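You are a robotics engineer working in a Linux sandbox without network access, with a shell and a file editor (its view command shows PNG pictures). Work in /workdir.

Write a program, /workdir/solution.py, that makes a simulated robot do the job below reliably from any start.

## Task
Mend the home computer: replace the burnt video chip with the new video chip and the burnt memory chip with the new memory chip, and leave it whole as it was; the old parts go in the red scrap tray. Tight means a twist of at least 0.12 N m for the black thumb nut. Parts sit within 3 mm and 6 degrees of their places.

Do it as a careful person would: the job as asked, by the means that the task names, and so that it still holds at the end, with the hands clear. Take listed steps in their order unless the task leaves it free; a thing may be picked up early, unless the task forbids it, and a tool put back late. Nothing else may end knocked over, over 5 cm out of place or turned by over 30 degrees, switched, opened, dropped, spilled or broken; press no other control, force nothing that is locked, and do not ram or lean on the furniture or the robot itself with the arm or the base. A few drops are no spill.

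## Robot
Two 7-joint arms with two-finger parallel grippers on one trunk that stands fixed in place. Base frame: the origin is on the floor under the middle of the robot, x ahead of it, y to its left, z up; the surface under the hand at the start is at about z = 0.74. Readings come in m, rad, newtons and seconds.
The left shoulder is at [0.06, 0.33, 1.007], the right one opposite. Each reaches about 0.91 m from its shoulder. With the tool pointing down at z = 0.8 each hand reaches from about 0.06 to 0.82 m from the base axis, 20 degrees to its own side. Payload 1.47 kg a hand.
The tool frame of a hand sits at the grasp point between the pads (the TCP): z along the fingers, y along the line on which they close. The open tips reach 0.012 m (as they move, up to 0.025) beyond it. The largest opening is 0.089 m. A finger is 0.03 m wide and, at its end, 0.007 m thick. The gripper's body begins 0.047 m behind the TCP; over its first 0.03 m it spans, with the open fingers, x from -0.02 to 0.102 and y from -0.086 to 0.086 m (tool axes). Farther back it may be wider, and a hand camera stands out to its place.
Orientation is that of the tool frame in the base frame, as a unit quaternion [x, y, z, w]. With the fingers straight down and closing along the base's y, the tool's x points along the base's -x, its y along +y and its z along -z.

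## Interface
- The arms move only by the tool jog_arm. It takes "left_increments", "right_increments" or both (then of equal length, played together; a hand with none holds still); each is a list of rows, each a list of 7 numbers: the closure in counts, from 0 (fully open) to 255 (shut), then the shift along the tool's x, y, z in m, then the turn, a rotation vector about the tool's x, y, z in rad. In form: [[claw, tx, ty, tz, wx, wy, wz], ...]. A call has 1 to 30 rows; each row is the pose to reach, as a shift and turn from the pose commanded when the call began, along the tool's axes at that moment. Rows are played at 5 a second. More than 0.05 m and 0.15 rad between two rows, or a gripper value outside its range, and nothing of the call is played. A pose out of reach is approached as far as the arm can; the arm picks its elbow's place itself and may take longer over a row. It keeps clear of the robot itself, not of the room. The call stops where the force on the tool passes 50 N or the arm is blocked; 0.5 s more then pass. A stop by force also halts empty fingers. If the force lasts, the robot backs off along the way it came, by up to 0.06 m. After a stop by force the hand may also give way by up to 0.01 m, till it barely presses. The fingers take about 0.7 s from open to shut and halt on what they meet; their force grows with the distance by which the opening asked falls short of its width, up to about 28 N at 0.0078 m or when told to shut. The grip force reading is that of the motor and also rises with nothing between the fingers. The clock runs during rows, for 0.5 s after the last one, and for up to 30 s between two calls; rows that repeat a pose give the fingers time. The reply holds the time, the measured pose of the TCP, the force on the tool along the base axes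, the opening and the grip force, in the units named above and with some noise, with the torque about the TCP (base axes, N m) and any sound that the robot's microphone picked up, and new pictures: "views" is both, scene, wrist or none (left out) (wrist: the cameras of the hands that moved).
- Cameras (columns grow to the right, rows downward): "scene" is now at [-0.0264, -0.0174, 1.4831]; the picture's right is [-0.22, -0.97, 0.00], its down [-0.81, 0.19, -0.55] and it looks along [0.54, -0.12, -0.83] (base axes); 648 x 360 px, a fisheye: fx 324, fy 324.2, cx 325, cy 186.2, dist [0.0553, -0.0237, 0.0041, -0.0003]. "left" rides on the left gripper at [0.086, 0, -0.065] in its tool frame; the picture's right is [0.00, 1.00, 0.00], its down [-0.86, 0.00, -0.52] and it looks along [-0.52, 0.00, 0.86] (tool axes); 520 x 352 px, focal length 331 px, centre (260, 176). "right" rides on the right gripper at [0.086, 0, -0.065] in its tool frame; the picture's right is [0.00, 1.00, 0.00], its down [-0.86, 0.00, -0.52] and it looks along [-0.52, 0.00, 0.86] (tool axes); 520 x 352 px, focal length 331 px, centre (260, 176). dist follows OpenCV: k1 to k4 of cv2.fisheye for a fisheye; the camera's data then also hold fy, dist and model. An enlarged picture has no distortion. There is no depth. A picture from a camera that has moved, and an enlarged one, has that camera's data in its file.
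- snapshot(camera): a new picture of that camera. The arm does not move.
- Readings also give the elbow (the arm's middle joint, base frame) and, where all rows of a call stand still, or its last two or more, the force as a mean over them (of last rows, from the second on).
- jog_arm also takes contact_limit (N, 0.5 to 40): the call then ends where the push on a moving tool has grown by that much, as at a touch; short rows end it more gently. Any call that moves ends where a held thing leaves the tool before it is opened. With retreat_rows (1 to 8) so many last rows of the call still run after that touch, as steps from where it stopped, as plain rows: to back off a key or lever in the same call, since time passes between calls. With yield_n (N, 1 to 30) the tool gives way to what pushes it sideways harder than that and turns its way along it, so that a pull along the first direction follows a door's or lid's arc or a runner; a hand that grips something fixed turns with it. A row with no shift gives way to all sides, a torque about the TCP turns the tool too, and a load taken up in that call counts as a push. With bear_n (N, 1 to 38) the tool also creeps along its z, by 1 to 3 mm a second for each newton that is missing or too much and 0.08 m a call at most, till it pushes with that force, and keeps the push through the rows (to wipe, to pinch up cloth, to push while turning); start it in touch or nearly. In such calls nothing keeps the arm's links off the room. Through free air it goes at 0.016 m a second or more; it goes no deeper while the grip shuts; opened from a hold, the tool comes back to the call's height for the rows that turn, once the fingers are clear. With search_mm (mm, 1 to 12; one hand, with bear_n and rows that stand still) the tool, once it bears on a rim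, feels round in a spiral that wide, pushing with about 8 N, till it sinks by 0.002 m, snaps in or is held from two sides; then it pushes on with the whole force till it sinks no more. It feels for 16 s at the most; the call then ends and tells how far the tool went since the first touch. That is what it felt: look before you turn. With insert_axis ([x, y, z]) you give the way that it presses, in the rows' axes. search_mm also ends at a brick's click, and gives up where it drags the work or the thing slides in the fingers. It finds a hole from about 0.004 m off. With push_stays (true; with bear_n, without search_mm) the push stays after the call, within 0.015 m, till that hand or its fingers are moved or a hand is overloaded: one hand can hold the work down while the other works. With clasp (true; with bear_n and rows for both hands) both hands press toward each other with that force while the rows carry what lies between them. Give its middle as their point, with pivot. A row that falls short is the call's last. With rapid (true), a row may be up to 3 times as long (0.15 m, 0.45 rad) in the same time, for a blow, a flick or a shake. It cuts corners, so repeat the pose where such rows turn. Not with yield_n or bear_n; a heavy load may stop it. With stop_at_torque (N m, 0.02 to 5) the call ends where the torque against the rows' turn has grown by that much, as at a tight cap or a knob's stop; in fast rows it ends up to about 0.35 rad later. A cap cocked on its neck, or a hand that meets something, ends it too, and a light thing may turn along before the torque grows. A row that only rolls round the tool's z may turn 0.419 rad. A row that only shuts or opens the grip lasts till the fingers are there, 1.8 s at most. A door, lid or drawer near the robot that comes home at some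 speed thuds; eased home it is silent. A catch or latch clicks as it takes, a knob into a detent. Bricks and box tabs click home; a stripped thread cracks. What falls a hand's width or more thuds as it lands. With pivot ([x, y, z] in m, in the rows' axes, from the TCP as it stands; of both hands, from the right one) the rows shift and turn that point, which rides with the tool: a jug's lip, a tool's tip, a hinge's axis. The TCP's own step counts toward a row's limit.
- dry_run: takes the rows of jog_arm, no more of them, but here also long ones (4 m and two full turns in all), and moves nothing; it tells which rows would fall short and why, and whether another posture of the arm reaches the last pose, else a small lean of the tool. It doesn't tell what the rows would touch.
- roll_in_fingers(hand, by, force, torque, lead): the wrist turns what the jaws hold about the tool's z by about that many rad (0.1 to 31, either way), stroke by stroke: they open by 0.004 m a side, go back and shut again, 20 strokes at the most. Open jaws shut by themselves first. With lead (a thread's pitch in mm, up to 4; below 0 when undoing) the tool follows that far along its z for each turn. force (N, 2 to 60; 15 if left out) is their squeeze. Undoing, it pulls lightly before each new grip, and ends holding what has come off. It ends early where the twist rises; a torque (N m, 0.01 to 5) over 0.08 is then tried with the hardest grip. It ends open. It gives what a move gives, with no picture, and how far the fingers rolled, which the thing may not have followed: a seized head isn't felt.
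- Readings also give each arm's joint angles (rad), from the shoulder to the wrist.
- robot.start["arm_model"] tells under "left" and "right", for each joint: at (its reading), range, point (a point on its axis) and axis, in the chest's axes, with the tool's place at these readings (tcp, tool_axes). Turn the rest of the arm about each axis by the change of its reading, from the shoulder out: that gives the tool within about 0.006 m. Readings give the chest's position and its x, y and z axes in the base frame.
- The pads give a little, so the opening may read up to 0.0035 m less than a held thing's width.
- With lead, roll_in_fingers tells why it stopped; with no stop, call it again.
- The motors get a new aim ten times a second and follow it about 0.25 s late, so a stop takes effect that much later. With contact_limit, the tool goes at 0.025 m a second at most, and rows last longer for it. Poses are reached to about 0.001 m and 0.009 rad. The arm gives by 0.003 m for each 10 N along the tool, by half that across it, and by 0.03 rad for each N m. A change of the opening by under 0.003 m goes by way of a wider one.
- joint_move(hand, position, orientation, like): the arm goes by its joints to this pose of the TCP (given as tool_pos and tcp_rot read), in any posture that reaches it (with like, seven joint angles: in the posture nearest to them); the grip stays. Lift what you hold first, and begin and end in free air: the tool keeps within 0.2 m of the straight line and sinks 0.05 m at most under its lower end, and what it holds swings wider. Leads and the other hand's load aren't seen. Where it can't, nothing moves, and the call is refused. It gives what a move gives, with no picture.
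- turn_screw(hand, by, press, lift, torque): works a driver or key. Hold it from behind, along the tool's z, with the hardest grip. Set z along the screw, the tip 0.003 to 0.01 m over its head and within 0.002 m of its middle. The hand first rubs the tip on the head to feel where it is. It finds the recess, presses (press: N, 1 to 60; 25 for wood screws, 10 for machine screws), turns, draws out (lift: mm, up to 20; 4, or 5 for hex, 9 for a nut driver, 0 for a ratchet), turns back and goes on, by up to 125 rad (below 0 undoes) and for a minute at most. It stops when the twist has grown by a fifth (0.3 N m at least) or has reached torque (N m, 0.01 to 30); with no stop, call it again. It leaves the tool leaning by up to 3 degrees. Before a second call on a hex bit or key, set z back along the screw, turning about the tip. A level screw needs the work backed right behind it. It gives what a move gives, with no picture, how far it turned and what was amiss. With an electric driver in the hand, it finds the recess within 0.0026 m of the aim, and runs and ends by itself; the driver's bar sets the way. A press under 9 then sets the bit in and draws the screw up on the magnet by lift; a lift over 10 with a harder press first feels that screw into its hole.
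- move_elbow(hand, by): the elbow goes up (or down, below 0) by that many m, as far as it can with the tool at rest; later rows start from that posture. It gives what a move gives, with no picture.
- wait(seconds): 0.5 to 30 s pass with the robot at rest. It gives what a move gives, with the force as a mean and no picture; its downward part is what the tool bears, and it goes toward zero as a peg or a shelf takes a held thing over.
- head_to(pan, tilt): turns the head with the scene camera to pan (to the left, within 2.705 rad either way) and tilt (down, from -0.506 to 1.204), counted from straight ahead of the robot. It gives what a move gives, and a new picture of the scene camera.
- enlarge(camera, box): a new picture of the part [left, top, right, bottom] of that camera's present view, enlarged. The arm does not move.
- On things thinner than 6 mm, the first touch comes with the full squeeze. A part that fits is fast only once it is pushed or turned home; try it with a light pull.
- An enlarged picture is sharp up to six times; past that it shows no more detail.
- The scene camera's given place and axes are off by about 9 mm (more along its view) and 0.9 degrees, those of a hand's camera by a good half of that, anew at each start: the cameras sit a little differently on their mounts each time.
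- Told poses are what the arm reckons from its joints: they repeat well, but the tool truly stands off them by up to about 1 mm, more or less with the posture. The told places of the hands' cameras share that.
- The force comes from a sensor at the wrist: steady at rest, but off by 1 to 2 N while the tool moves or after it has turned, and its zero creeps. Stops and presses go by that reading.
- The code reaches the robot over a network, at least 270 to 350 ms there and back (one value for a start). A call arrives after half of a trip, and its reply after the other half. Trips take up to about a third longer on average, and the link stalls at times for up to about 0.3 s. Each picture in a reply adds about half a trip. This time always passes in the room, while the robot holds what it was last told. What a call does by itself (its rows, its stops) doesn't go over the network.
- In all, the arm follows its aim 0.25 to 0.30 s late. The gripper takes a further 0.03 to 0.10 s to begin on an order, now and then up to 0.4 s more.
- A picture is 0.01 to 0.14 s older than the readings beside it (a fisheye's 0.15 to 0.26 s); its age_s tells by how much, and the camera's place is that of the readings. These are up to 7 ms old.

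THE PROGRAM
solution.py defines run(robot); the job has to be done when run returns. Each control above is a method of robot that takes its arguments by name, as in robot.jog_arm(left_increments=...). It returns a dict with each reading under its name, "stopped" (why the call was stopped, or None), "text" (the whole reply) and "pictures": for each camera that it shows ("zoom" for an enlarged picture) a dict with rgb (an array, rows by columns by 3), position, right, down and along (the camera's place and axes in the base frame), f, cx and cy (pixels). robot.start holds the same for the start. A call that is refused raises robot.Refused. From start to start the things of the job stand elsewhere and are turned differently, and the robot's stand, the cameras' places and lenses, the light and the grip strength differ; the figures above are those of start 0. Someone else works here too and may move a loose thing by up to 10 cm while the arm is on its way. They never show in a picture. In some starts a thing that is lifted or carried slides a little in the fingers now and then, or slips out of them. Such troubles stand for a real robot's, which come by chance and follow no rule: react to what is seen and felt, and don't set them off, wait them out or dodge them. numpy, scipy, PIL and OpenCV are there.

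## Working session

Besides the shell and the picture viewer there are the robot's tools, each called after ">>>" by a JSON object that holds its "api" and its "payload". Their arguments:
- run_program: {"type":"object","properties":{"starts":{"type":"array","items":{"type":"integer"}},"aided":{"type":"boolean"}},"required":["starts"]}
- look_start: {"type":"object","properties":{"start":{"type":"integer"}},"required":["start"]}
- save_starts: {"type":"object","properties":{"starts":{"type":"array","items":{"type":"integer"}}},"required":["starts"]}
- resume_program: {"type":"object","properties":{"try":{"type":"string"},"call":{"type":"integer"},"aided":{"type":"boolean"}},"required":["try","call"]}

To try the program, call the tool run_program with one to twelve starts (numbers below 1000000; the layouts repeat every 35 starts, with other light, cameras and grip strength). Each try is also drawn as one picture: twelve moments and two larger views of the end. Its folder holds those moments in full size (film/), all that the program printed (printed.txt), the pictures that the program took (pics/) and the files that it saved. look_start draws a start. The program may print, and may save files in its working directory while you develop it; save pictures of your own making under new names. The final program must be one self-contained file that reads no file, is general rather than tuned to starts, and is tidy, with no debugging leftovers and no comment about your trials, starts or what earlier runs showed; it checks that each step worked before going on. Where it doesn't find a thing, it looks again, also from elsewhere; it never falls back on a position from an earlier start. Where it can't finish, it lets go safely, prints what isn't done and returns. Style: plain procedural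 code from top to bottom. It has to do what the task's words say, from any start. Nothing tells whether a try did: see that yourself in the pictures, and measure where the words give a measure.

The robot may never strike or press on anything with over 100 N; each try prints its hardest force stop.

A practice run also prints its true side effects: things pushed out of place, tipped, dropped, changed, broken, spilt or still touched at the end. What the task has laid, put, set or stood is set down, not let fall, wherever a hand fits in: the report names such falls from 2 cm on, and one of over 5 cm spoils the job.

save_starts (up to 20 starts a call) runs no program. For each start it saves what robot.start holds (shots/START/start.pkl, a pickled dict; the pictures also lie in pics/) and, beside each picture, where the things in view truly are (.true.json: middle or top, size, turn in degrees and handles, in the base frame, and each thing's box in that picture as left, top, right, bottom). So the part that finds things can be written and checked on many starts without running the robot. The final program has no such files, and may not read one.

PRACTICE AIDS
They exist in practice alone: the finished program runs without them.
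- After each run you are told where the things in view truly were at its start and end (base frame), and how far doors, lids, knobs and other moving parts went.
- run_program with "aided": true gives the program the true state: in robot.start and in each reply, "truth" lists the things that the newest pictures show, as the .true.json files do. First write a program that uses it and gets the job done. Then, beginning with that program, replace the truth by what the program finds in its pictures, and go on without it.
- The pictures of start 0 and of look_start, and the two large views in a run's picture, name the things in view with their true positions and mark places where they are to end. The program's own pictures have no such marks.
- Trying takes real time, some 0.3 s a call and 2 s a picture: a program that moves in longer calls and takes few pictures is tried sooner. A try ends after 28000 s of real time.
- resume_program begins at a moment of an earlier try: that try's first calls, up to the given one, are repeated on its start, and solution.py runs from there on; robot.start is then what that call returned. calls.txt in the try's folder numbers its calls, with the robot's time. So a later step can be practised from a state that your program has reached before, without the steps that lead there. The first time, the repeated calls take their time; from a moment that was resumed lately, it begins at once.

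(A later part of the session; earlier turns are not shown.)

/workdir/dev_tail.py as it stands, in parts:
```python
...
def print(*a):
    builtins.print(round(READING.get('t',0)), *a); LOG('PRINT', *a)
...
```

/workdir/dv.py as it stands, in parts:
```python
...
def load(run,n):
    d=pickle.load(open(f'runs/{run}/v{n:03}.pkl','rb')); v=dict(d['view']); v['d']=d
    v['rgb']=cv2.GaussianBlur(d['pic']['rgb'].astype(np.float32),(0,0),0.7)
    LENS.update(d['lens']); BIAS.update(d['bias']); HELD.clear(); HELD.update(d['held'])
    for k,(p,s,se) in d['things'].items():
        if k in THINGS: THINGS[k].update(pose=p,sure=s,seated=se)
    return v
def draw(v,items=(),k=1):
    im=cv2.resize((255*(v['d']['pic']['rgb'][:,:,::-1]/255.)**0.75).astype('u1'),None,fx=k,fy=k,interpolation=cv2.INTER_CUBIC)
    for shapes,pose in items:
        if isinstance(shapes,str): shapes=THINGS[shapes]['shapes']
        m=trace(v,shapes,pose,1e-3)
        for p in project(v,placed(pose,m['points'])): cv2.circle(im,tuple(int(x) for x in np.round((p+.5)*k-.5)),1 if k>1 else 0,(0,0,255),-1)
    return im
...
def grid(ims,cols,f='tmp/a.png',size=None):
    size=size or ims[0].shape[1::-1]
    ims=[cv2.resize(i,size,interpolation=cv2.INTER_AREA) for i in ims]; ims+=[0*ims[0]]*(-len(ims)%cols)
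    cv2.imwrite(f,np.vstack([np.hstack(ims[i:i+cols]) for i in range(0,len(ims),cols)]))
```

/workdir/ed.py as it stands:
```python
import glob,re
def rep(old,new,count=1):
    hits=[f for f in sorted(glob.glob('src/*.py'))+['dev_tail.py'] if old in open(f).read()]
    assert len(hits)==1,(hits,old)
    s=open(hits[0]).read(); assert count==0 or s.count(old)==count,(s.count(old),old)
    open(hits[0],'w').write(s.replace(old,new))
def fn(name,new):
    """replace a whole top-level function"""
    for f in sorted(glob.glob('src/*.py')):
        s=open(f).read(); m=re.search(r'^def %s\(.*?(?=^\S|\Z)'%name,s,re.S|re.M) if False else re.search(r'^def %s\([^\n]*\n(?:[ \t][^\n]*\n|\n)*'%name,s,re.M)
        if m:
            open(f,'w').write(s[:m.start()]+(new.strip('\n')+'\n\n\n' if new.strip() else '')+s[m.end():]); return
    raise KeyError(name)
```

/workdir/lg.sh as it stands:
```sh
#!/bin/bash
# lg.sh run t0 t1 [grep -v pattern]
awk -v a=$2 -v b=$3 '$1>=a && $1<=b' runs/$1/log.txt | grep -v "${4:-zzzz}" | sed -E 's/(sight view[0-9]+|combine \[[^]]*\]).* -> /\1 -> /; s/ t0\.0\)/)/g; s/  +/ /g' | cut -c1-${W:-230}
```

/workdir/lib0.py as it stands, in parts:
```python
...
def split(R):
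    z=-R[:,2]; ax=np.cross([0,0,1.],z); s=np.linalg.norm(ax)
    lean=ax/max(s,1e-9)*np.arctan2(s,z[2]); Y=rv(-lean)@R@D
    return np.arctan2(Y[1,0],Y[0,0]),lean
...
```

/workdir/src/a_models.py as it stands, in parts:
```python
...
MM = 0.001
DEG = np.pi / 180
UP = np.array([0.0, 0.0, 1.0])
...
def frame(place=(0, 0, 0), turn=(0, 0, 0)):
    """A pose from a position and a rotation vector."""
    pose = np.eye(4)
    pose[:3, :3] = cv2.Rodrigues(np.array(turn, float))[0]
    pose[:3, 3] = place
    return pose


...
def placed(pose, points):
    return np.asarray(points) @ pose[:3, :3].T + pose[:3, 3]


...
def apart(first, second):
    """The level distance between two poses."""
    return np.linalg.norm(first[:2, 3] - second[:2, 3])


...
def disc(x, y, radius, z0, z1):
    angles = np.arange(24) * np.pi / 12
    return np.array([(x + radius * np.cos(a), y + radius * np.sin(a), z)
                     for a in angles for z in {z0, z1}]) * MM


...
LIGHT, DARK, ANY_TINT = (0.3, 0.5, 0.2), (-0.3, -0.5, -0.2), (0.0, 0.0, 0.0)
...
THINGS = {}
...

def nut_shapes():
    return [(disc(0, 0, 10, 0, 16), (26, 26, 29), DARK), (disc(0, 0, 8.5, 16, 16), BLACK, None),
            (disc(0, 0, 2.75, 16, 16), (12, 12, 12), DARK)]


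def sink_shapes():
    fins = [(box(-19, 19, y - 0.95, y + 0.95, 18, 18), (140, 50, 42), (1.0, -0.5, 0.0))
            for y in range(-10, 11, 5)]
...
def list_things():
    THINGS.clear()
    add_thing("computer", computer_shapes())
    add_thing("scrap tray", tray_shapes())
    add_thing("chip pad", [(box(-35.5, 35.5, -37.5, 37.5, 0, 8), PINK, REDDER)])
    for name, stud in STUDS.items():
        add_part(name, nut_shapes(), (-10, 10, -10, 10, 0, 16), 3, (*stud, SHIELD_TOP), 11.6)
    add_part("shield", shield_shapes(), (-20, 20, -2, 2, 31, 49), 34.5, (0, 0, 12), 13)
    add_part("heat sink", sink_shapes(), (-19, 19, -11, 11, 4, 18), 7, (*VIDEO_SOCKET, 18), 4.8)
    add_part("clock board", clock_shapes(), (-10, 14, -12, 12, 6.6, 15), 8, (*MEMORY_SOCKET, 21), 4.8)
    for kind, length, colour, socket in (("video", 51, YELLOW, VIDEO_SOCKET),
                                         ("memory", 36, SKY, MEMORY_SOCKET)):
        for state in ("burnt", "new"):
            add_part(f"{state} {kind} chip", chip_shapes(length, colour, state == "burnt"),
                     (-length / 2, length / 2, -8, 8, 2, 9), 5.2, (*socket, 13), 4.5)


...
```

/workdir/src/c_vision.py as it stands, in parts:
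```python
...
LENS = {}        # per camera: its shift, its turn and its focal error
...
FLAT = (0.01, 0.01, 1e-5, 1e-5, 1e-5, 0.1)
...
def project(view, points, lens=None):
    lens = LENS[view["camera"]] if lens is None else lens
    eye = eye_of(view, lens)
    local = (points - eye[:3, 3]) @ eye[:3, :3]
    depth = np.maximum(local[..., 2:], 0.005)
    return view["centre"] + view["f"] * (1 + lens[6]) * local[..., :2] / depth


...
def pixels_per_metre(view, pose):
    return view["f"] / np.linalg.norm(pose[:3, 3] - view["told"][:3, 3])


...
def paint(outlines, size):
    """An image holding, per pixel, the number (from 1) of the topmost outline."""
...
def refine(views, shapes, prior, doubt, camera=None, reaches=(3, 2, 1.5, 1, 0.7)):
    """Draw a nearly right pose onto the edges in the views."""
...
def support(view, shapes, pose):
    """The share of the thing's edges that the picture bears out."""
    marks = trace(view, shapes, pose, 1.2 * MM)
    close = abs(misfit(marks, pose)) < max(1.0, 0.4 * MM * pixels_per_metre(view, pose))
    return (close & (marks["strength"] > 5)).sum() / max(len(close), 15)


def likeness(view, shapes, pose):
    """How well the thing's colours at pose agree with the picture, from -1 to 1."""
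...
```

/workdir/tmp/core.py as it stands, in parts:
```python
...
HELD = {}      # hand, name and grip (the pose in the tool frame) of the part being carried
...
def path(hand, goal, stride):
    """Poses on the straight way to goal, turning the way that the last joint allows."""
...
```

View /workdir/tmp/a.png

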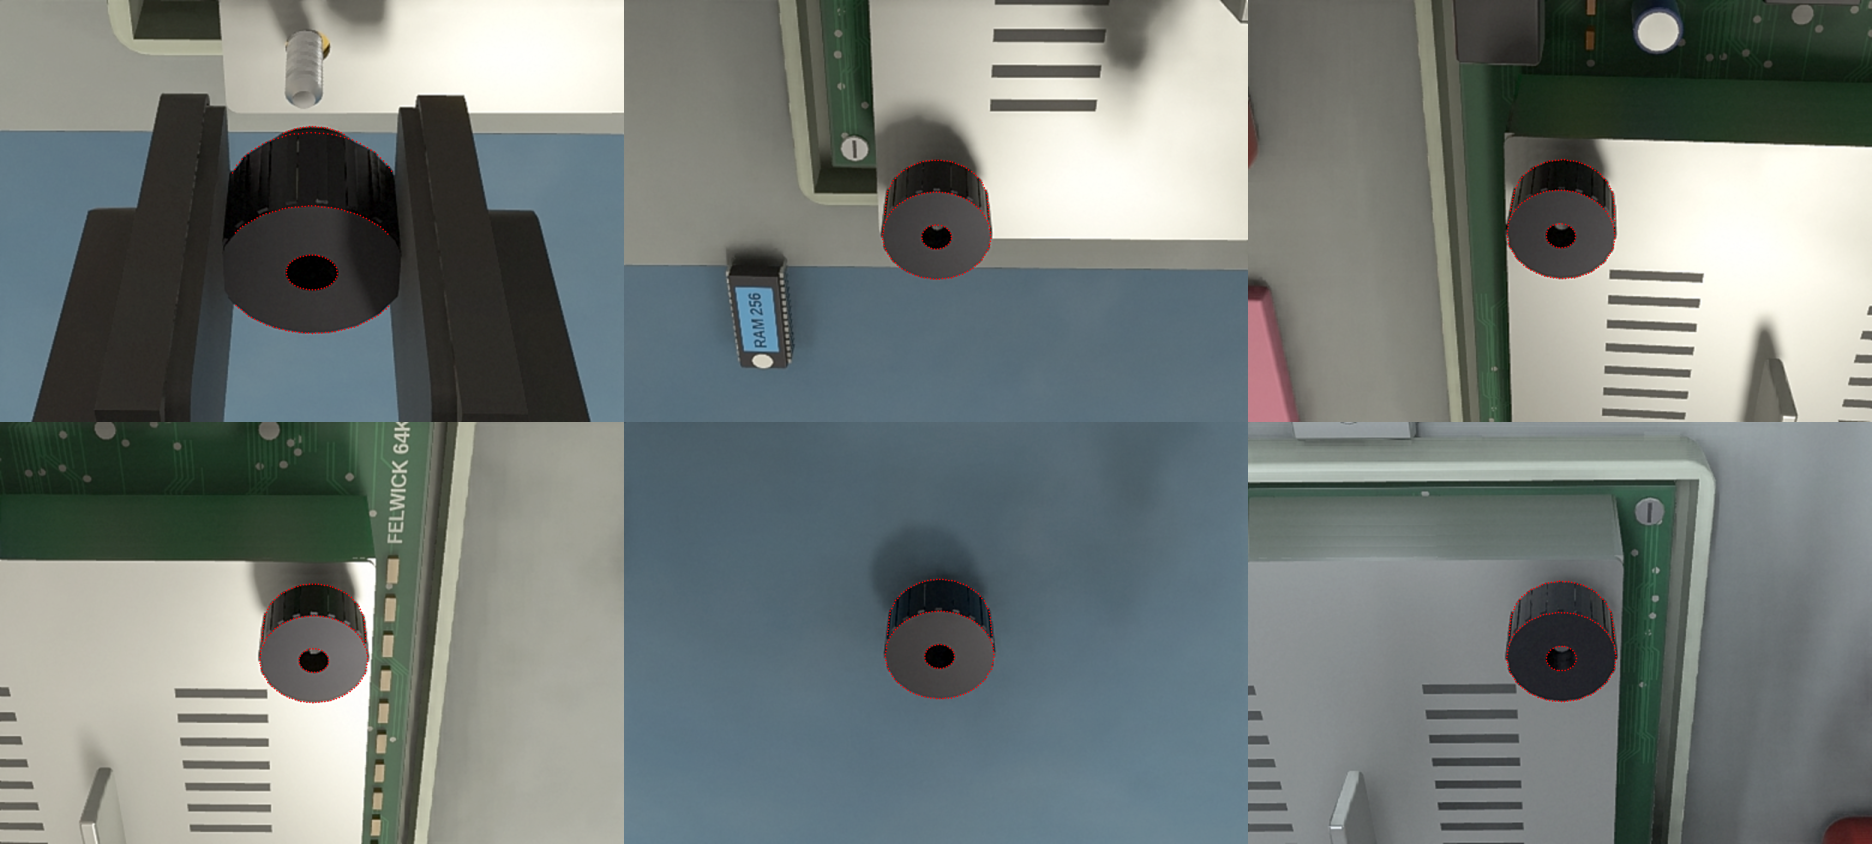

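```bash
cd /workdir && python3 - <<'E'
from ed import *
fn('nut_shapes','''
def nut_shapes():
    return [(disc(0, 0, 6.4, 0, 5), (26, 26, 29), ANY_TINT),
            (disc(0, 0, 10, 5, 16), (26, 26, 29), ANY_TINT),
            (disc(0, 0, 10, 16, 16), (48, 46, 50), ANY_TINT),
            (disc(0, 0, 2.75, 16, 16), (12, 12, 12), DARK)]
''')
rep("(-10, 10, -10, 10, 0, 16), 3","(-10, 10, -10, 10, 5, 16), 3")
E
for r in 17 24 6; do echo == $r; W=200 ./lg.sh 012_start$r 500 900 "candidates\|combine" | grep -A14 ">>> scrap" | head -40; done
```

```text
== 17
 700.3 >>> scrap burnt video chip call 355 real 838
 711.5 sight view67 -> (766.7 -69.6 751.9 y-7.5 t53.4) sup 0.59 like 0.22 cpu1.8
 711.5 examine burnt video chip (735.5 -111.2 744.0 y-45.2) False -> None T[[ 735 -111 749] y-90.0 t0 z[0.744, 0.753]] cpu1.9
 721.0 sight view69 -> (593.2 -150.1 754.8 y-179.8 t45.1) sup 0.74 like 0.30 cpu1.6
 726.8 sight view70 -> (610.6 -141.8 767.3 y-175.4 t64.8) sup 0.77 like 0.33 
 726.8 examine burnt video chip (564.7 -155.2 740.0 y90.0) -> None T[[ 735 -111 749] y-90.0 t0 z[0.744, 0.753]] cpu2.6
 731.4 sight view71 -> (580.6 -376.6 742.8 y42.4 t50.2) sup 0.29 like 0.48 cpu1.6
 731.4 examine burnt video chip (576.0 -381.1 740.0 y-15.0) -> None T[[ 735 -111 749] y-90.0 t0 z[0.744, 0.753]] cpu1.6
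 750.5 sight view75 -> (376.2 -2.2 759.1 y-95.4 t15.7) sup 0.55 like 0.45 cpu1.6
 756.3 sight view76 -> (378.3 8.0 758.6 y-84.0 t21.0) sup 0.51 like 0.45 
 756.3 examine burnt video chip (371.9 6.4 740.0 y90.0) -> None T[[ 735 -111 749] y-90.0 t0 z[0.744, 0.753]] cpu2.6
 760.9 sight view77 -> (493.8 151.2 741.0 y-58.4 t29.8) sup 0.29 like 0.37 cpu1.8
 760.9 examine burnt video chip (482.5 137.4 740.0 y45.0) -> None T[[ 735 -111 749] y-90.0 t0 z[0.744, 0.753]] cpu1.8
 771.3 sight view79 -> (853.3 65.8 742.9 y92.0 t40.4) sup 0.68 like 0.44 cpu1.6
 777.2 sight view80 -> (852.6 46.2 792.3 y89.7 t81.1) sup 0.56 like 0.53 
--
 852.6 >>> scrap burnt video chip call 432 real 995
 863.6 sight view91 -> (714.7 -71.6 744.3 y-160.9 t62.0) sup 0.74 like 0.18 cpu1.6
 870.2 sight view92 -> (717.2 -83.9 752.0 y-166.2 t45.7) sup 0.41 like 0.18 
 870.2 examine burnt video chip (735.5 -111.2 744.0 y-45.2) False -> None T[[ 735 -111 749] y-90.0 t0 z[0.744, 0.753]] cpu2.4
 879.7 sight view94 -> (584.8 -183.4 751.6 y-87.0 t39.0) sup 0.53 like 0.23 
 879.7 examine burnt video chip (564.7 -155.2 740.0 y90.0) -> None T[[ 735 -111 749] y-90.0 t0 z[0.744, 0.753]] cpu1.5
 885.3 sight view95 -> (618.4 -328.9 741.5 y40.5 t60.5) sup 0.32 like 0.36 cpu1.6
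 885.3 examine burnt video chip (616.6 -342.6 740.0 y30.0) -> None T[[ 735 -111 749] y-90.0 t0 z[0.744, 0.753]] cpu1.6
== 24
 542.8 >>> scrap burnt video chip call 245 real 679
 547.5 sight view37 -> (420.2 4.2 740.7 y-43.6 t1.1) sup 1.00 like 0.56 
 547.5 examine burnt video chip (419.9 5.0 740.0 y-43.3) True -> (420.2 4.8 740.0 y-43.2) T[[ 732 -112 749] y-90.0 t0 z[0.744, 0.753]] 
 547.5 plan_proper_grip burnt video chip -> [left (420.2 4.8 770.2 y-43.2 t-0.0) 0.0160] 
 558.3 take burnt video chip [..] -> None (-0.3 -0.7 30.1 y-0.0 t-0.2) op 0.014 
 566.5 sight view38 -> (737.9 -162.1 745.3 y-90.0 t6.5) sup 0.69 like 0.71 
 571.2 sight view39 -> (740.4 -135.5 741.0 y-90.0 t0.3) sup 0.95 like 0.78 
 571.2 examine scrap tray (740.4 -135.0 740.0 y-89.7) True -> (740.0 -135.4 740.0 y-90.0) T[[ 740 -135 751] y-90.0 t0 z[0.74, 0.762]] 
 571.2 plan_tray_place -> (733.7 -105.0 782.7 y-30.0 t-27.9) 
 581.9 set_down (733.7 -105.0 782.7 y-30.0 t-27.9) -> None 
 594.1 sight view40 -> (707.0 -70.1 750.0 y176.0 t55.4) sup 0.67 like 0.16 cpu1.8
 594.1 examine burnt video chip (746.1 -111.5 744.0 y-30.0) False -> None T[[ 733 -112 749] y-90.0 t0 z[0.744, 0.753]] cpu1.9
 605.1 sight view42 -> (649.6 -294.2 744.0 y140.5 t58.9) sup 0.38 like 0.45 cpu1.8
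 605.1 examine burnt video chip (633.0 -300.5 740.0 y15.0) -> None T[[ 733 -112 749] y-90.0 t0 z[0.744, 0.753]] cpu1.9
 612.2 sight view43 -> (572.3 -158.8 745.1 y-88.2 t51.9) sup 0.54 like 0.30 cpu1.7
--
 769.2 >>> scrap burnt video chip call 364 real 919
 775.6 sight view68 -> (734.1 -59.1 772.5 y-9.2 t63.1) sup 0.88 like 0.18 
 781.2 sight view69 -> (734.3 -57.9 775.3 y-1.8 t54.3) sup 0.63 like 0.17 
 781.2 examine burnt video chip (746.1 -111.5 744.0 y-30.0) False -> None T[[ 733 -112 749] y-90.0 t0 z[0.744, 0.753]] cpu1.9
 791.4 sight view71 -> (650.4 -296.7 740.2 y140.6 t59.0) sup 0.42 like 0.45 cpu1.6
 791.4 examine burnt video chip (633.6 -304.0 740.0 y30.0) -> None T[[ 733 -112 749] y-90.0 t0 z[0.744, 0.753]] cpu1.7
 808.9 sight view75 -> (355.7 -46.0 740.2 y93.0 t18.5) sup 0.57 like 0.28 
 808.9 examine burnt video chip (359.1 -44.6 740.0 y90.0) -> None T[[ 733 -112 749] y-90.0 t0 z[0.744, 0.753]] 
 817.9 sight view76 -> (752.3 -64.6 759.9 y-172.2 t45.5) sup 0.65 like 0.13 cpu1.6
 817.9 examine burnt video chip (772.4 -83.0 740.0 y-180.0) -> None T[[ 733 -112 749] y-90.0 t0 z[0.744, 0.753]] cpu1.7
 835.9 sight view78 -> (529.2 150.5 735.9 y138.0 t48.9) sup 0.17 like 0.47 
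 835.9 examine burnt video chip (530.5 146.4 740.0 y150.0) -> None T[[ 733 -112 749] y-90.0 t0 z[0.744, 0.753]] 
 843.2 sight view79 -> (471.9 224.3 741.9 y-89.0 t76.2) sup 0.35 like 0.32 
 843.2 examine burnt video chip (478.6 245.8 740.0 y105.0) -> None T[[ 733 -112 749] y-90.0 t0 z[0.744, 0.753]] cpu1.5
 854.0 sight view81 -> (521.5 144.9 730.3 y132.8 t55.1) sup 0.43 like 0.46 cpu1.7
== 6
 592.0 >>> scrap burnt video chip call 279 real 710
 597.0 sight view45 -> (798.1 -70.8 740.0 y-82.3 t0.2) sup 1.00 like 0.72 
 597.0 examine burnt video chip (798.1 -71.0 740.3 y-82.3) True -> (798.0 -70.6 740.3 y-82.3) T[[ 692 -199 749] y-90.0 t0 z[0.744, 0.753]] 
 600.7 sight view46 -> (723.3 -44.2 739.3 y-79.0 t0.7) sup 0.91 like 0.83 
 605.4 sight view47 -> (723.4 -43.6 739.1 y-78.8 t0.7) sup 0.91 like 0.86 
 605.4 examine chip pad (726.0 -46.2 740.0 y-75.0) -> (723.3 -43.4 740.0 y-79.0) T[[722 -42 744] y-79.0 t0 z[0.74, 0.748]] 
 610.4 sight view48 -> (798.0 -70.9 740.2 y-82.4 t0.2) sup 1.00 like 0.72 
 610.4 examine burnt video chip (798.0 -70.6 740.3 y-82.3) True -> (798.0 -70.9 740.3 y-82.3) T[[ 692 -199 749] y-90.0 t0 z[0.744, 0.753]] 
 610.4 plan_proper_grip burnt video chip -> None 
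 610.4 PRINT Setback: no grip reaches the burnt video chip
 610.4 >>> scrap burnt video chip call 291 real 728
 614.7 sight view49 -> (798.0 -70.9 740.2 y-82.4 t0.2) sup 1.00 like 0.72 
 614.7 examine burnt video chip (798.0 -70.9 740.3 y-82.3) True -> (798.0 -70.8 740.3 y-82.3) T[[ 692 -199 749] y-90.0 t0 z[0.744, 0.753]] 
 614.7 plan_proper_grip burnt video chip -> None 
 614.7 PRINT Setback: no grip reaches the burnt video chip
 614.7 >>> scrap burnt video chip call 294 real 733
 619.2 sight view50 -> (798.0 -70.9 740.1 y-82.4 t0.2) sup 1.00 like 0.72 
 619.2 examine burnt video chip (798.0 -70.8 740.3 y-82.3) True -> (798.0 -70.8 740.3 y-82.3) T[[ 692 -199 749] y-90.0 t0 z[0.744, 0.753]] 
 619.2 plan_proper_grip burnt video chip -> None 
 619.2 PRINT Setback: no grip reaches the burnt video chip
 619.2 >>> scrap burnt video chip call 297 real 738
 623.6 sight view51 -> (798.0 -71.0 740.1 y-82.4 t0.2) sup 1.00 like 0.72 
 623.6 examine burnt video chip (798.0 -70.8 740.3 y-82.3) True -> (798.0 -70.9 740.3 y-82.3) T[[ 692 -199 749] y-90.0 t0 z[0.744, 0.753]] 
 623.6 plan_proper_grip burnt video chip -> None 
 623.6 PRINT Setback: no grip reaches the burnt video chip
 623.6 >>> scrap burnt video chip call 300 real 744
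 628.0 sight view52 -> (798.0 -71.0 740.1 y-82.4 t0.3) sup 1.00 like 0.72 
 628.0 examine burnt video chip (798.0 -70.9 740.3 y-82.3) True -> (798.0 -70.8 740.3 y-82.3) T[[ 692 -199 749] y-90.0 t0 z[0.744, 0.753]] 
 628.0 plan_proper_grip burnt video chip -> None 
 628.0 PRINT Setback: no grip reaches the burnt video chip
 628.0 >>> scrap burnt video chip call 303 real 748
 632.2 sight view53 -> (798.0 -70.9 740.2 y-82.4 t0.2) sup 1.00 like 0.72 
 632.2 examine burnt video chip (798.0 -70.8 740.3 y-82.3) True -> (798.0 -70.9 740.3 y-82.3) T[[ 692 -199 749] y-90.0 t0 z[0.744, 0.753]] 
 632.2 plan_proper_grip burnt video chip -> None 
 632.2 PRINT Setback: no grip reaches the burnt video chip
 632.2 >>> scrap burnt video chip call 306 real 753
 636.5 sight view54 -> (798.0 -71.0 740.1 y-82.4 t0.2) sup 1.00 like 0.72 
 636.5 examine burnt video chip (798.0 -70.9 740.3 y-82.3) True -> (798.0 -70.8 740.3 y-82.3) T[[ 692 -199 749] y-90.0 t0 z[0.744, 0.753]] 
 636.5 plan_proper_grip burnt video chip -> None 
 636.5 PRINT Setback: no grip reaches the burnt video chip
```

```bash
cd /workdir && for r in 17 24 6; do echo == $r; W=200 ./lg.sh 012_start$r 300 900 "candidates" | grep -m1 -A21 ">>> scrap" | grep -v "tray\|plan_pro"; done
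```

```text
== 17
 424.9 >>> scrap burnt video chip call 194 real 541
 432.5 sight view24 -> (740.4 -135.6 739.8 y-90.1 t0.9) sup 0.92 like 0.94 
 437.1 sight view25 -> (740.8 -134.9 739.8 y-90.1 t0.2) sup 1.00 like 0.92 
 437.1 combine [view24 view25] -> (740.6 -134.9 739.7 y-90.0 t0.3) 0.71/0.94 1.00/0.92 
 437.1 combine [view24 view25] -> (740.7 -134.9 740.0 y-89.9) 0.73/0.94 1.00/0.92 
 441.4 sight view26 -> (601.9 -27.8 752.8 y-89.9 t0.1) sup 0.91 like 0.79 
 441.4 combine [view26] -> (601.9 -27.7 753.0 y-89.9) 0.92/0.79 
 441.4 examine burnt video chip (601.9 -28.1 753.0 y-90.0) True -> (601.9 -27.7 753.0 y-89.9) T[[601 -28 758] y-90.0 t0 z[0.753, 0.762]] 
 448.9 take burnt video chip [..] -> None (0.1 -0.1 30.1 y-179.8 t-0.1) op 0.0141 
 453.8 sight view27 -> (740.1 -135.6 740.1 y-90.0 t0.6) sup 0.87 like 0.89 
 453.8 combine [view27] -> (740.2 -135.6 740.0 y-90.0) 0.87/0.89 
 461.9 set_down (734.3 -111.8 774.1 y90.2 t-0.1) -> None 
 464.7 sight view28 -> (717.2 -92.9 739.5 y-2.0 t98.9) sup 0.71 like 0.29 cpu1.7
 470.6 sight view29 -> (713.5 -88.3 739.4 y-1.5 t87.5) sup 0.72 like 0.34 
 470.6 combine [view28 view29] -> (720.9 -84.9 758.2 y4.8 t100.9) 0.73/0.26 0.47/0.23 
 470.6 examine burnt video chip (734.2 -111.2 744.0 y-90.0) False -> None T[[ 734 -111 749] y-90.0 t0 z[0.744, 0.753]] cpu2.6
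 479.6 PRINT Setback: the right arm did not get to its goal
 479.6 >>> scrap burnt video chip call 230 real 599
== 24
 454.2 >>> scrap burnt video chip call 193 real 584
 460.6 sight view24 -> (740.2 -134.9 739.9 y-89.7 t0.7) sup 0.92 like 0.94 
 465.4 sight view25 -> (741.0 -134.5 740.2 y-89.9 t0.4) sup 1.00 like 0.93 
 465.4 combine [view24 view25] -> (740.6 -134.7 739.6 y-89.7 t0.8) 0.60/0.94 0.88/0.93 
 465.4 combine [view24 view25] -> (740.7 -134.6 740.0 y-89.6) 0.43/0.94 0.85/0.93 
 470.2 sight view26 -> (601.2 -26.8 754.0 y-89.8 t0.5) sup 0.91 like 0.81 
 470.2 combine [view26] -> (601.2 -27.6 753.0 y-89.8) 0.89/0.81 
 470.2 examine burnt video chip (601.2 -27.8 753.0 y-89.8) True -> (601.2 -27.6 753.0 y-89.8) T[[601 -28 758] y-90.0 t0 z[0.753, 0.762]] 
 480.9 take burnt video chip [..] -> None (0.3 1.5 29.9 y179.8 t-0.4) op 0.014 
 485.9 sight view27 -> (740.5 -135.0 739.9 y-89.7 t1.1) sup 0.86 like 0.90 
 485.9 combine [view27] -> (740.4 -135.0 740.0 y-89.7) 0.85/0.90 
 495.3 set_down (733.0 -111.3 773.9 y89.8 t-0.4) -> None 
 499.1 sight view28 -> (710.0 -89.8 749.4 y-177.5 t99.7) sup 0.63 like 0.23 cpu1.6
 499.1 examine burnt video chip (733.6 -111.8 744.0 y-89.9) False -> None T[[ 732 -112 749] y-90.0 t0 z[0.744, 0.753]] cpu1.6
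 511.0 sight view30 -> (640.0 -323.0 735.4 y16.7 t53.4) sup 0.66 like 0.22 cpu1.7
 511.0 examine burnt video chip (615.9 -335.3 740.0 y-15.0) -> None T[[ 732 -112 749] y-90.0 t0 z[0.744, 0.753]] cpu1.7
 517.3 sight view31 -> (601.9 -293.4 734.8 y-128.2 t38.7) sup 0.38 like 0.38 cpu1.6
 517.3 examine burnt video chip (634.0 -299.1 740.0 y15.0) -> None T[[ 732 -112 749] y-90.0 t0 z[0.744, 0.753]] cpu1.7
== 6
 490.0 >>> scrap burnt video chip call 218 real 606
 498.0 sight view30 -> (699.6 -224.4 740.1 y-86.3 t0.6) sup 0.93 like 0.94 
 502.9 sight view31 -> (700.0 -223.9 740.0 y-86.3 t0.3) sup 1.00 like 0.92 
 502.9 combine [view30 view31] -> (699.8 -224.0 740.0 y-86.2 t0.4) 0.87/0.94 0.98/0.92 
 502.9 combine [view30 view31] -> (699.8 -224.0 740.0 y-86.2) 0.79/0.93 1.00/0.92 
 509.9 sight view32 -> (602.3 -78.5 753.5 y-90.1 t0.2) sup 0.92 like 0.79 
 509.9 combine [view32] -> (602.3 -78.8 753.0 y-90.1) 0.93/0.78 
 509.9 examine burnt video chip (602.0 -79.3 753.0 y-90.1) True -> (602.3 -78.8 753.0 y-90.1) T[[601 -78 758] y-90.0 t0 z[0.753, 0.762]] 
 520.5 take burnt video chip [..] -> None (0.1 -0.5 30.6 y-179.7 t-0.4) op 0.0139 
 527.1 sight view33 -> (699.7 -224.5 740.3 y-86.3 t0.9) sup 0.87 like 0.89 
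 527.1 combine [view33] -> (699.8 -224.6 740.0 y-86.3) 0.86/0.89 
 535.7 set_down (692.8 -200.9 774.6 y90.3 t-0.4) -> None 
 538.6 sight view34 -> (680.7 -174.2 761.4 y2.3 t101.4) sup 0.73 like 0.22 cpu1.6
 545.9 sight view35 -> (703.9 -163.0 799.7 y3.5 t98.9) sup 0.94 like 0.14 
 545.9 combine [view34 view35] -> (681.9 -172.3 765.5 y2.4 t100.7) 0.74/0.22 0.51/0.19 
 545.9 examine burnt video chip (692.1 -200.9 744.0 y-89.9) False -> None T[[ 692 -199 749] y-90.0 t0 z[0.744, 0.753]] cpu2.1
 556.4 sight view37 -> (538.4 -308.9 739.5 y-4.1 t51.0) sup 0.50 like 0.82 cpu1.7
 563.2 sight view38 -> (509.9 -307.8 734.6 y3.6 t68.9) sup 0.55 like 0.69 
```

```bash
cd /workdir && cat > tmp/q.py <<'E'
exec(open('dv.py').read())
ims=[]
for r,n in (('17',26),('17',28),('24',28),('6',34),('17',29),('12',36),('12',38),('12',39),('12',51)):
    v=load('012_start'+r,n); nm='burnt video chip'
    ims.append(draw(v,[(nm,THINGS[nm]['pose'])],2)); s=THINGS[nm]['shapes']; p=refine([v],s,THINGS[nm]['pose'],FLAT); print(support(v,s,p),likeness(v,s,p))
grid(ims,3,size=(580,392))
E
python3 tmp/q.py
```

```text
0.9222222222222223 0.7874882704592383
0.9325842696629213 0.7203305048407201
0.9204545454545454 0.72125865906033
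0.9080459770114943 0.7211917131299349
0.9090909090909091 0.6689337205799674
0.0 0.0
0.2717391304347826 0.1652948507419801
0.2 0.17368523013346318
0.9696969696969697 0.5640339049031862
```

View /workdir/tmp/a.png

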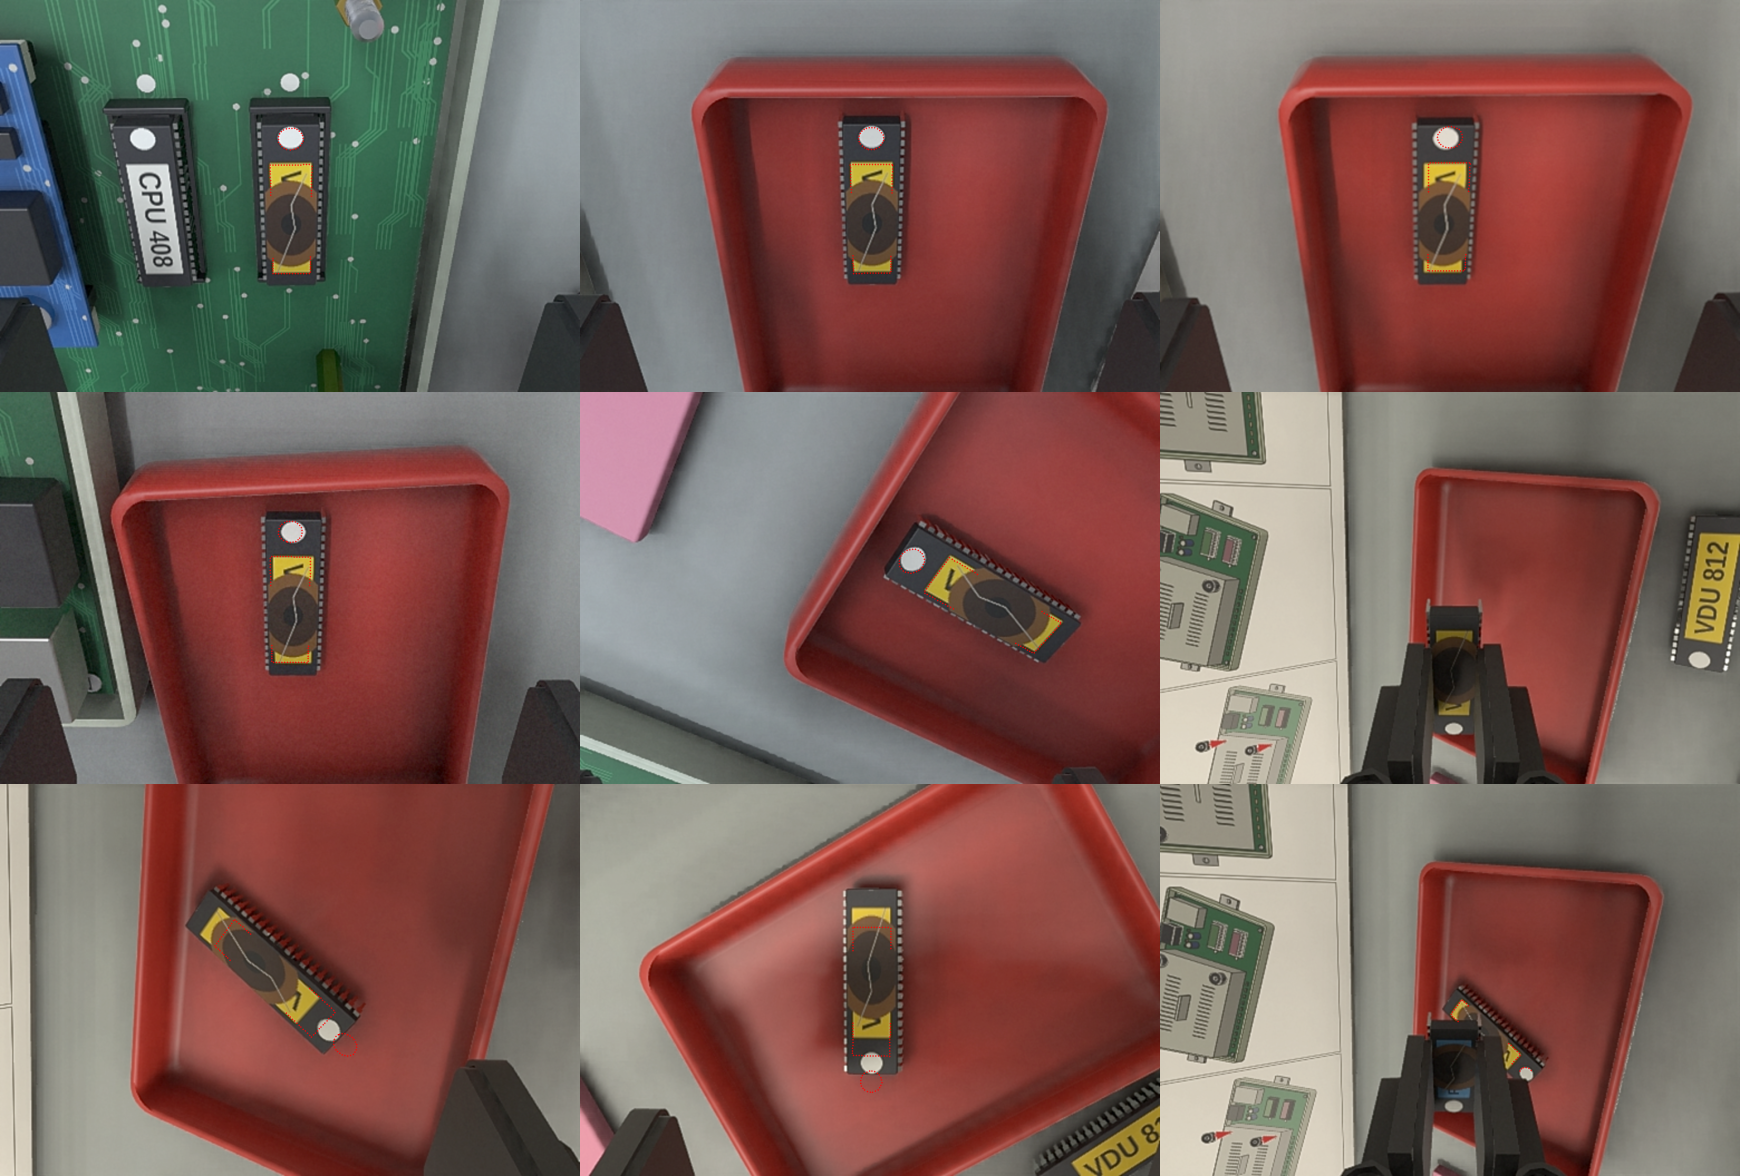

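```bash
cd /workdir && cat > bench.py <<'E'
# offline bench of recognition: cases = (run, view, name, true pose)
exec(open('dv.py').read())
NAME={'tin shield':'shield','black thumb nut':'near nut','red scrap tray':'scrap tray'}
def myname(t):
    n=NAME.get(t['name'],t['name'])
    for k in THINGS:
        if k!='computer' and n.endswith(k): return k
def make_cases(runs):
    out=[]
    for run in runs:
        for f in sorted(glob.glob(f'runs/{run}/v*.pkl')):
            n=int(f[-7:-4]); 
            if n<2: continue
            try: v=load(run,n)
            except Exception as e: continue
            if v['camera']!='scene' and not LENS[v['camera']].any(): continue
            for t in v['d']['truth'] or []:
                k=myname(t) if 'centre' in t and 'goal' not in t['name'] else None
                if not k or t.get('tilt',0)>3: continue
                p=frame((*t['centre'][:2],t['foot_top_z'][0]),UP*t['yaw']*DEG)
                px=project(v,placed(p,THINGS[k]['bounds'])); h,w=v['clear'].shape
                if not ((px>-5).all() and (px<[w+5,h+5]).all()): continue
                held=bool(HELD) and apart(v.get('tool',frame())@HELD['grip'],p)<0.015
                out.append((run,n,k,p,v['camera'],pixels_per_metre(v,p)*MM,held))
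    return out
if __name__=='__main__':
    cases=make_cases([os.path.basename(d) for a in sys.argv[1:] for d in sorted(glob.glob(f'runs/{a}*'))])
    pickle.dump(cases,open('tmp/cases.pkl','wb'))
    import collections
    print(collections.Counter((c[2],'scene' if c[4]=='scene' else 'held' if c[6] else 'near' if c[5]>2 else 'far') for c in cases))
E
python3 bench.py 012; python3 -c "
import pickle
d=pickle.load(open('/workdir/runs/012_start12/v002.pkl','rb')); print([t['name'] for t in d['truth']], d['pic']['rgb'].shape)"
```

```text
Counter({('near nut', 'scene'): 151, ('near nut', 'near'): 101, ('near nut', 'far'): 69, ('heat sink', 'scene'): 54, ('clock board', 'scene'): 52, ('new memory chip', 'scene'): 51, ('shield', 'scene'): 48, ('heat sink', 'near'): 45, ('burnt video chip', 'near'): 41, ('burnt video chip', 'scene'): 40, ('burnt memory chip', 'scene'): 39, ('new video chip', 'scene'): 36, ('new video chip', 'near'): 33, ('shield', 'far'): 26, ('scrap tray', 'far'): 24, ('new memory chip', 'far'): 21, ('burnt video chip', 'far'): 21, ('chip pad', 'far'): 18, ('clock board', 'far'): 17, ('new video chip', 'far'): 15, ('new memory chip', 'near'): 4, ('burnt video chip', 'held'): 4, ('scrap tray', 'held'): 4, ('clock board', 'near'): 3, ('burnt memory chip', 'near'): 3, ('heat sink', 'far'): 3, ('near nut', 'held'): 2, ('scrap tray', 'near'): 2, ('chip pad', 'near'): 2, ('new video chip', 'held'): 1, ('heat sink', 'held'): 1, ('new memory chip', 'held'): 1, ('clock board', 'held'): 1, ('burnt memory chip', 'far'): 1})
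['tin shield', 'new video chip', 'new memory chip', 'sound chip', 'system chip', 'black thumb nut', 'black thumb nut', 'black thumb nut', 'scrap', 'arcade stick case', 'yellow cloth'] (648, 648, 3)
```

```bash
cd /workdir && cat > tmp/q.py <<'E'
exec(open('bench.py').read().split("if __name__")[0])
import collections
cases=pickle.load(open('tmp/cases.pkl','rb')); acc=collections.defaultdict(list); cnt=collections.Counter()
for run,n,k,p,cam,ppm,held in cases:
    if cam=='scene' or held or cnt[run,k]>5 or (ppm<2 and k not in('shield','scrap tray','chip pad')): continue
    v=load(run,n); s=THINGS[k]['shapes']; q=refine([v],s,p,FLAT)
    if support(v,s,q)<0.7: continue
    cnt[run,k]+=1
    num=paint([project(v,placed(q,x[0])) for x in s],v['clear'].shape)
    for i in range(len(s)):
        m=cv2.erode(((num==i+1)&(v['clear']>0)).astype('u1'),np.ones((3,3)))>0
        if m.sum()>5: acc[k,s[i][1] if k in('shield','heat sink') else (i,s[i][1])].append(np.exp(np.log(v['rgb'][m]+20).mean(0))-20)
for k,a in sorted(acc.items(),key=lambda x:x[0][0]):
    a=np.array(a); print(k,len(a),np.median(a,0).round(),a.mean(1).min().round(),a.mean(1).max().round())
E
python3 tmp/q.py
```

```text
('burnt memory chip', (0, (70, 72, 74))) 3 [110.  60.  51.] 55.0 77.0
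('burnt memory chip', (1, (38, 38, 42))) 3 [56. 41. 37.] 40.0 53.0
('burnt memory chip', (2, (75, 145, 200))) 3 [ 89. 119. 137.] 111.0 123.0
('burnt memory chip', (3, (215, 215, 215))) 3 [232. 210. 188.] 203.0 217.0
('burnt memory chip', (4, (115, 72, 45))) 3 [79. 61. 42.] 50.0 64.0
('burnt memory chip', (5, (60, 48, 45))) 3 [62. 51. 42.] 39.0 55.0
('burnt video chip', (0, (70, 72, 74))) 19 [71. 39. 36.] 22.0 161.0
('burnt video chip', (1, (38, 38, 42))) 19 [38. 33. 33.] 28.0 64.0
('burnt video chip', (2, (185, 150, 45))) 19 [139. 114.  38.] 57.0 136.0
('burnt video chip', (3, (215, 215, 215))) 19 [185. 191. 191.] 152.0 237.0
('burnt video chip', (4, (115, 72, 45))) 19 [65. 47. 34.] 36.0 72.0
('burnt video chip', (5, (60, 48, 45))) 19 [46. 39. 33.] 29.0 76.0
('chip pad', (0, (190, 115, 150))) 15 [191. 115. 133.] 134.0 156.0
('clock board', (0, (45, 75, 150))) 3 [ 54.  73. 103.] 75.0 78.0
('clock board', (1, (38, 38, 42))) 3 [51. 51. 51.] 49.0 54.0
('clock board', (2, (38, 38, 42))) 3 [53. 53. 54.] 51.0 56.0
('clock board', (3, (170, 170, 175))) 3 [237. 235. 227.] 225.0 234.0
('clock board', (4, (38, 38, 42))) 3 [61. 61. 60.] 57.0 62.0
('heat sink', (75, 22, 18)) 18 [51. 19. 15.] 14.0 83.0
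('heat sink', (140, 50, 42)) 90 [123.  50.  38.] 32.0 137.0
('near nut', (1, (26, 26, 29))) 22 [22. 23. 22.] 9.0 41.0
('near nut', (2, (48, 46, 50))) 22 [26. 23. 24.] 14.0 76.0
('near nut', (3, (12, 12, 12))) 22 [7. 7. 6.] 1.0 13.0
('near nut', (0, (26, 26, 29))) 1 [12. 10.  8.] 10.0 10.0
('new memory chip', (0, (70, 72, 74))) 4 [49. 52. 51.] 30.0 73.0
('new memory chip', (1, (38, 38, 42))) 4 [49. 48. 45.] 35.0 48.0
('new memory chip', (2, (75, 145, 200))) 4 [ 83. 129. 160.] 112.0 138.0
('new memory chip', (3, (215, 215, 215))) 4 [213. 207. 188.] 187.0 227.0
('new video chip', (0, (70, 72, 74))) 19 [61. 40. 38.] 22.0 93.0
('new video chip', (1, (38, 38, 42))) 19 [37. 35. 37.] 25.0 55.0
('new video chip', (2, (185, 150, 45))) 19 [143. 126.  33.] 75.0 129.0
('new video chip', (3, (215, 215, 215))) 19 [202. 203. 194.] 164.0 242.0
('scrap tray', (0, (150, 38, 36))) 17 [116.  31.  27.] 40.0 66.0
('scrap tray', (1, (150, 38, 36))) 17 [124.  50.  40.] 58.0 91.0
('shield', (160, 160, 160)) 38 [157. 158. 152.] 96.0 196.0
('shield', (60, 60, 60)) 551 [96. 96. 90.] 15.0 142.0
```

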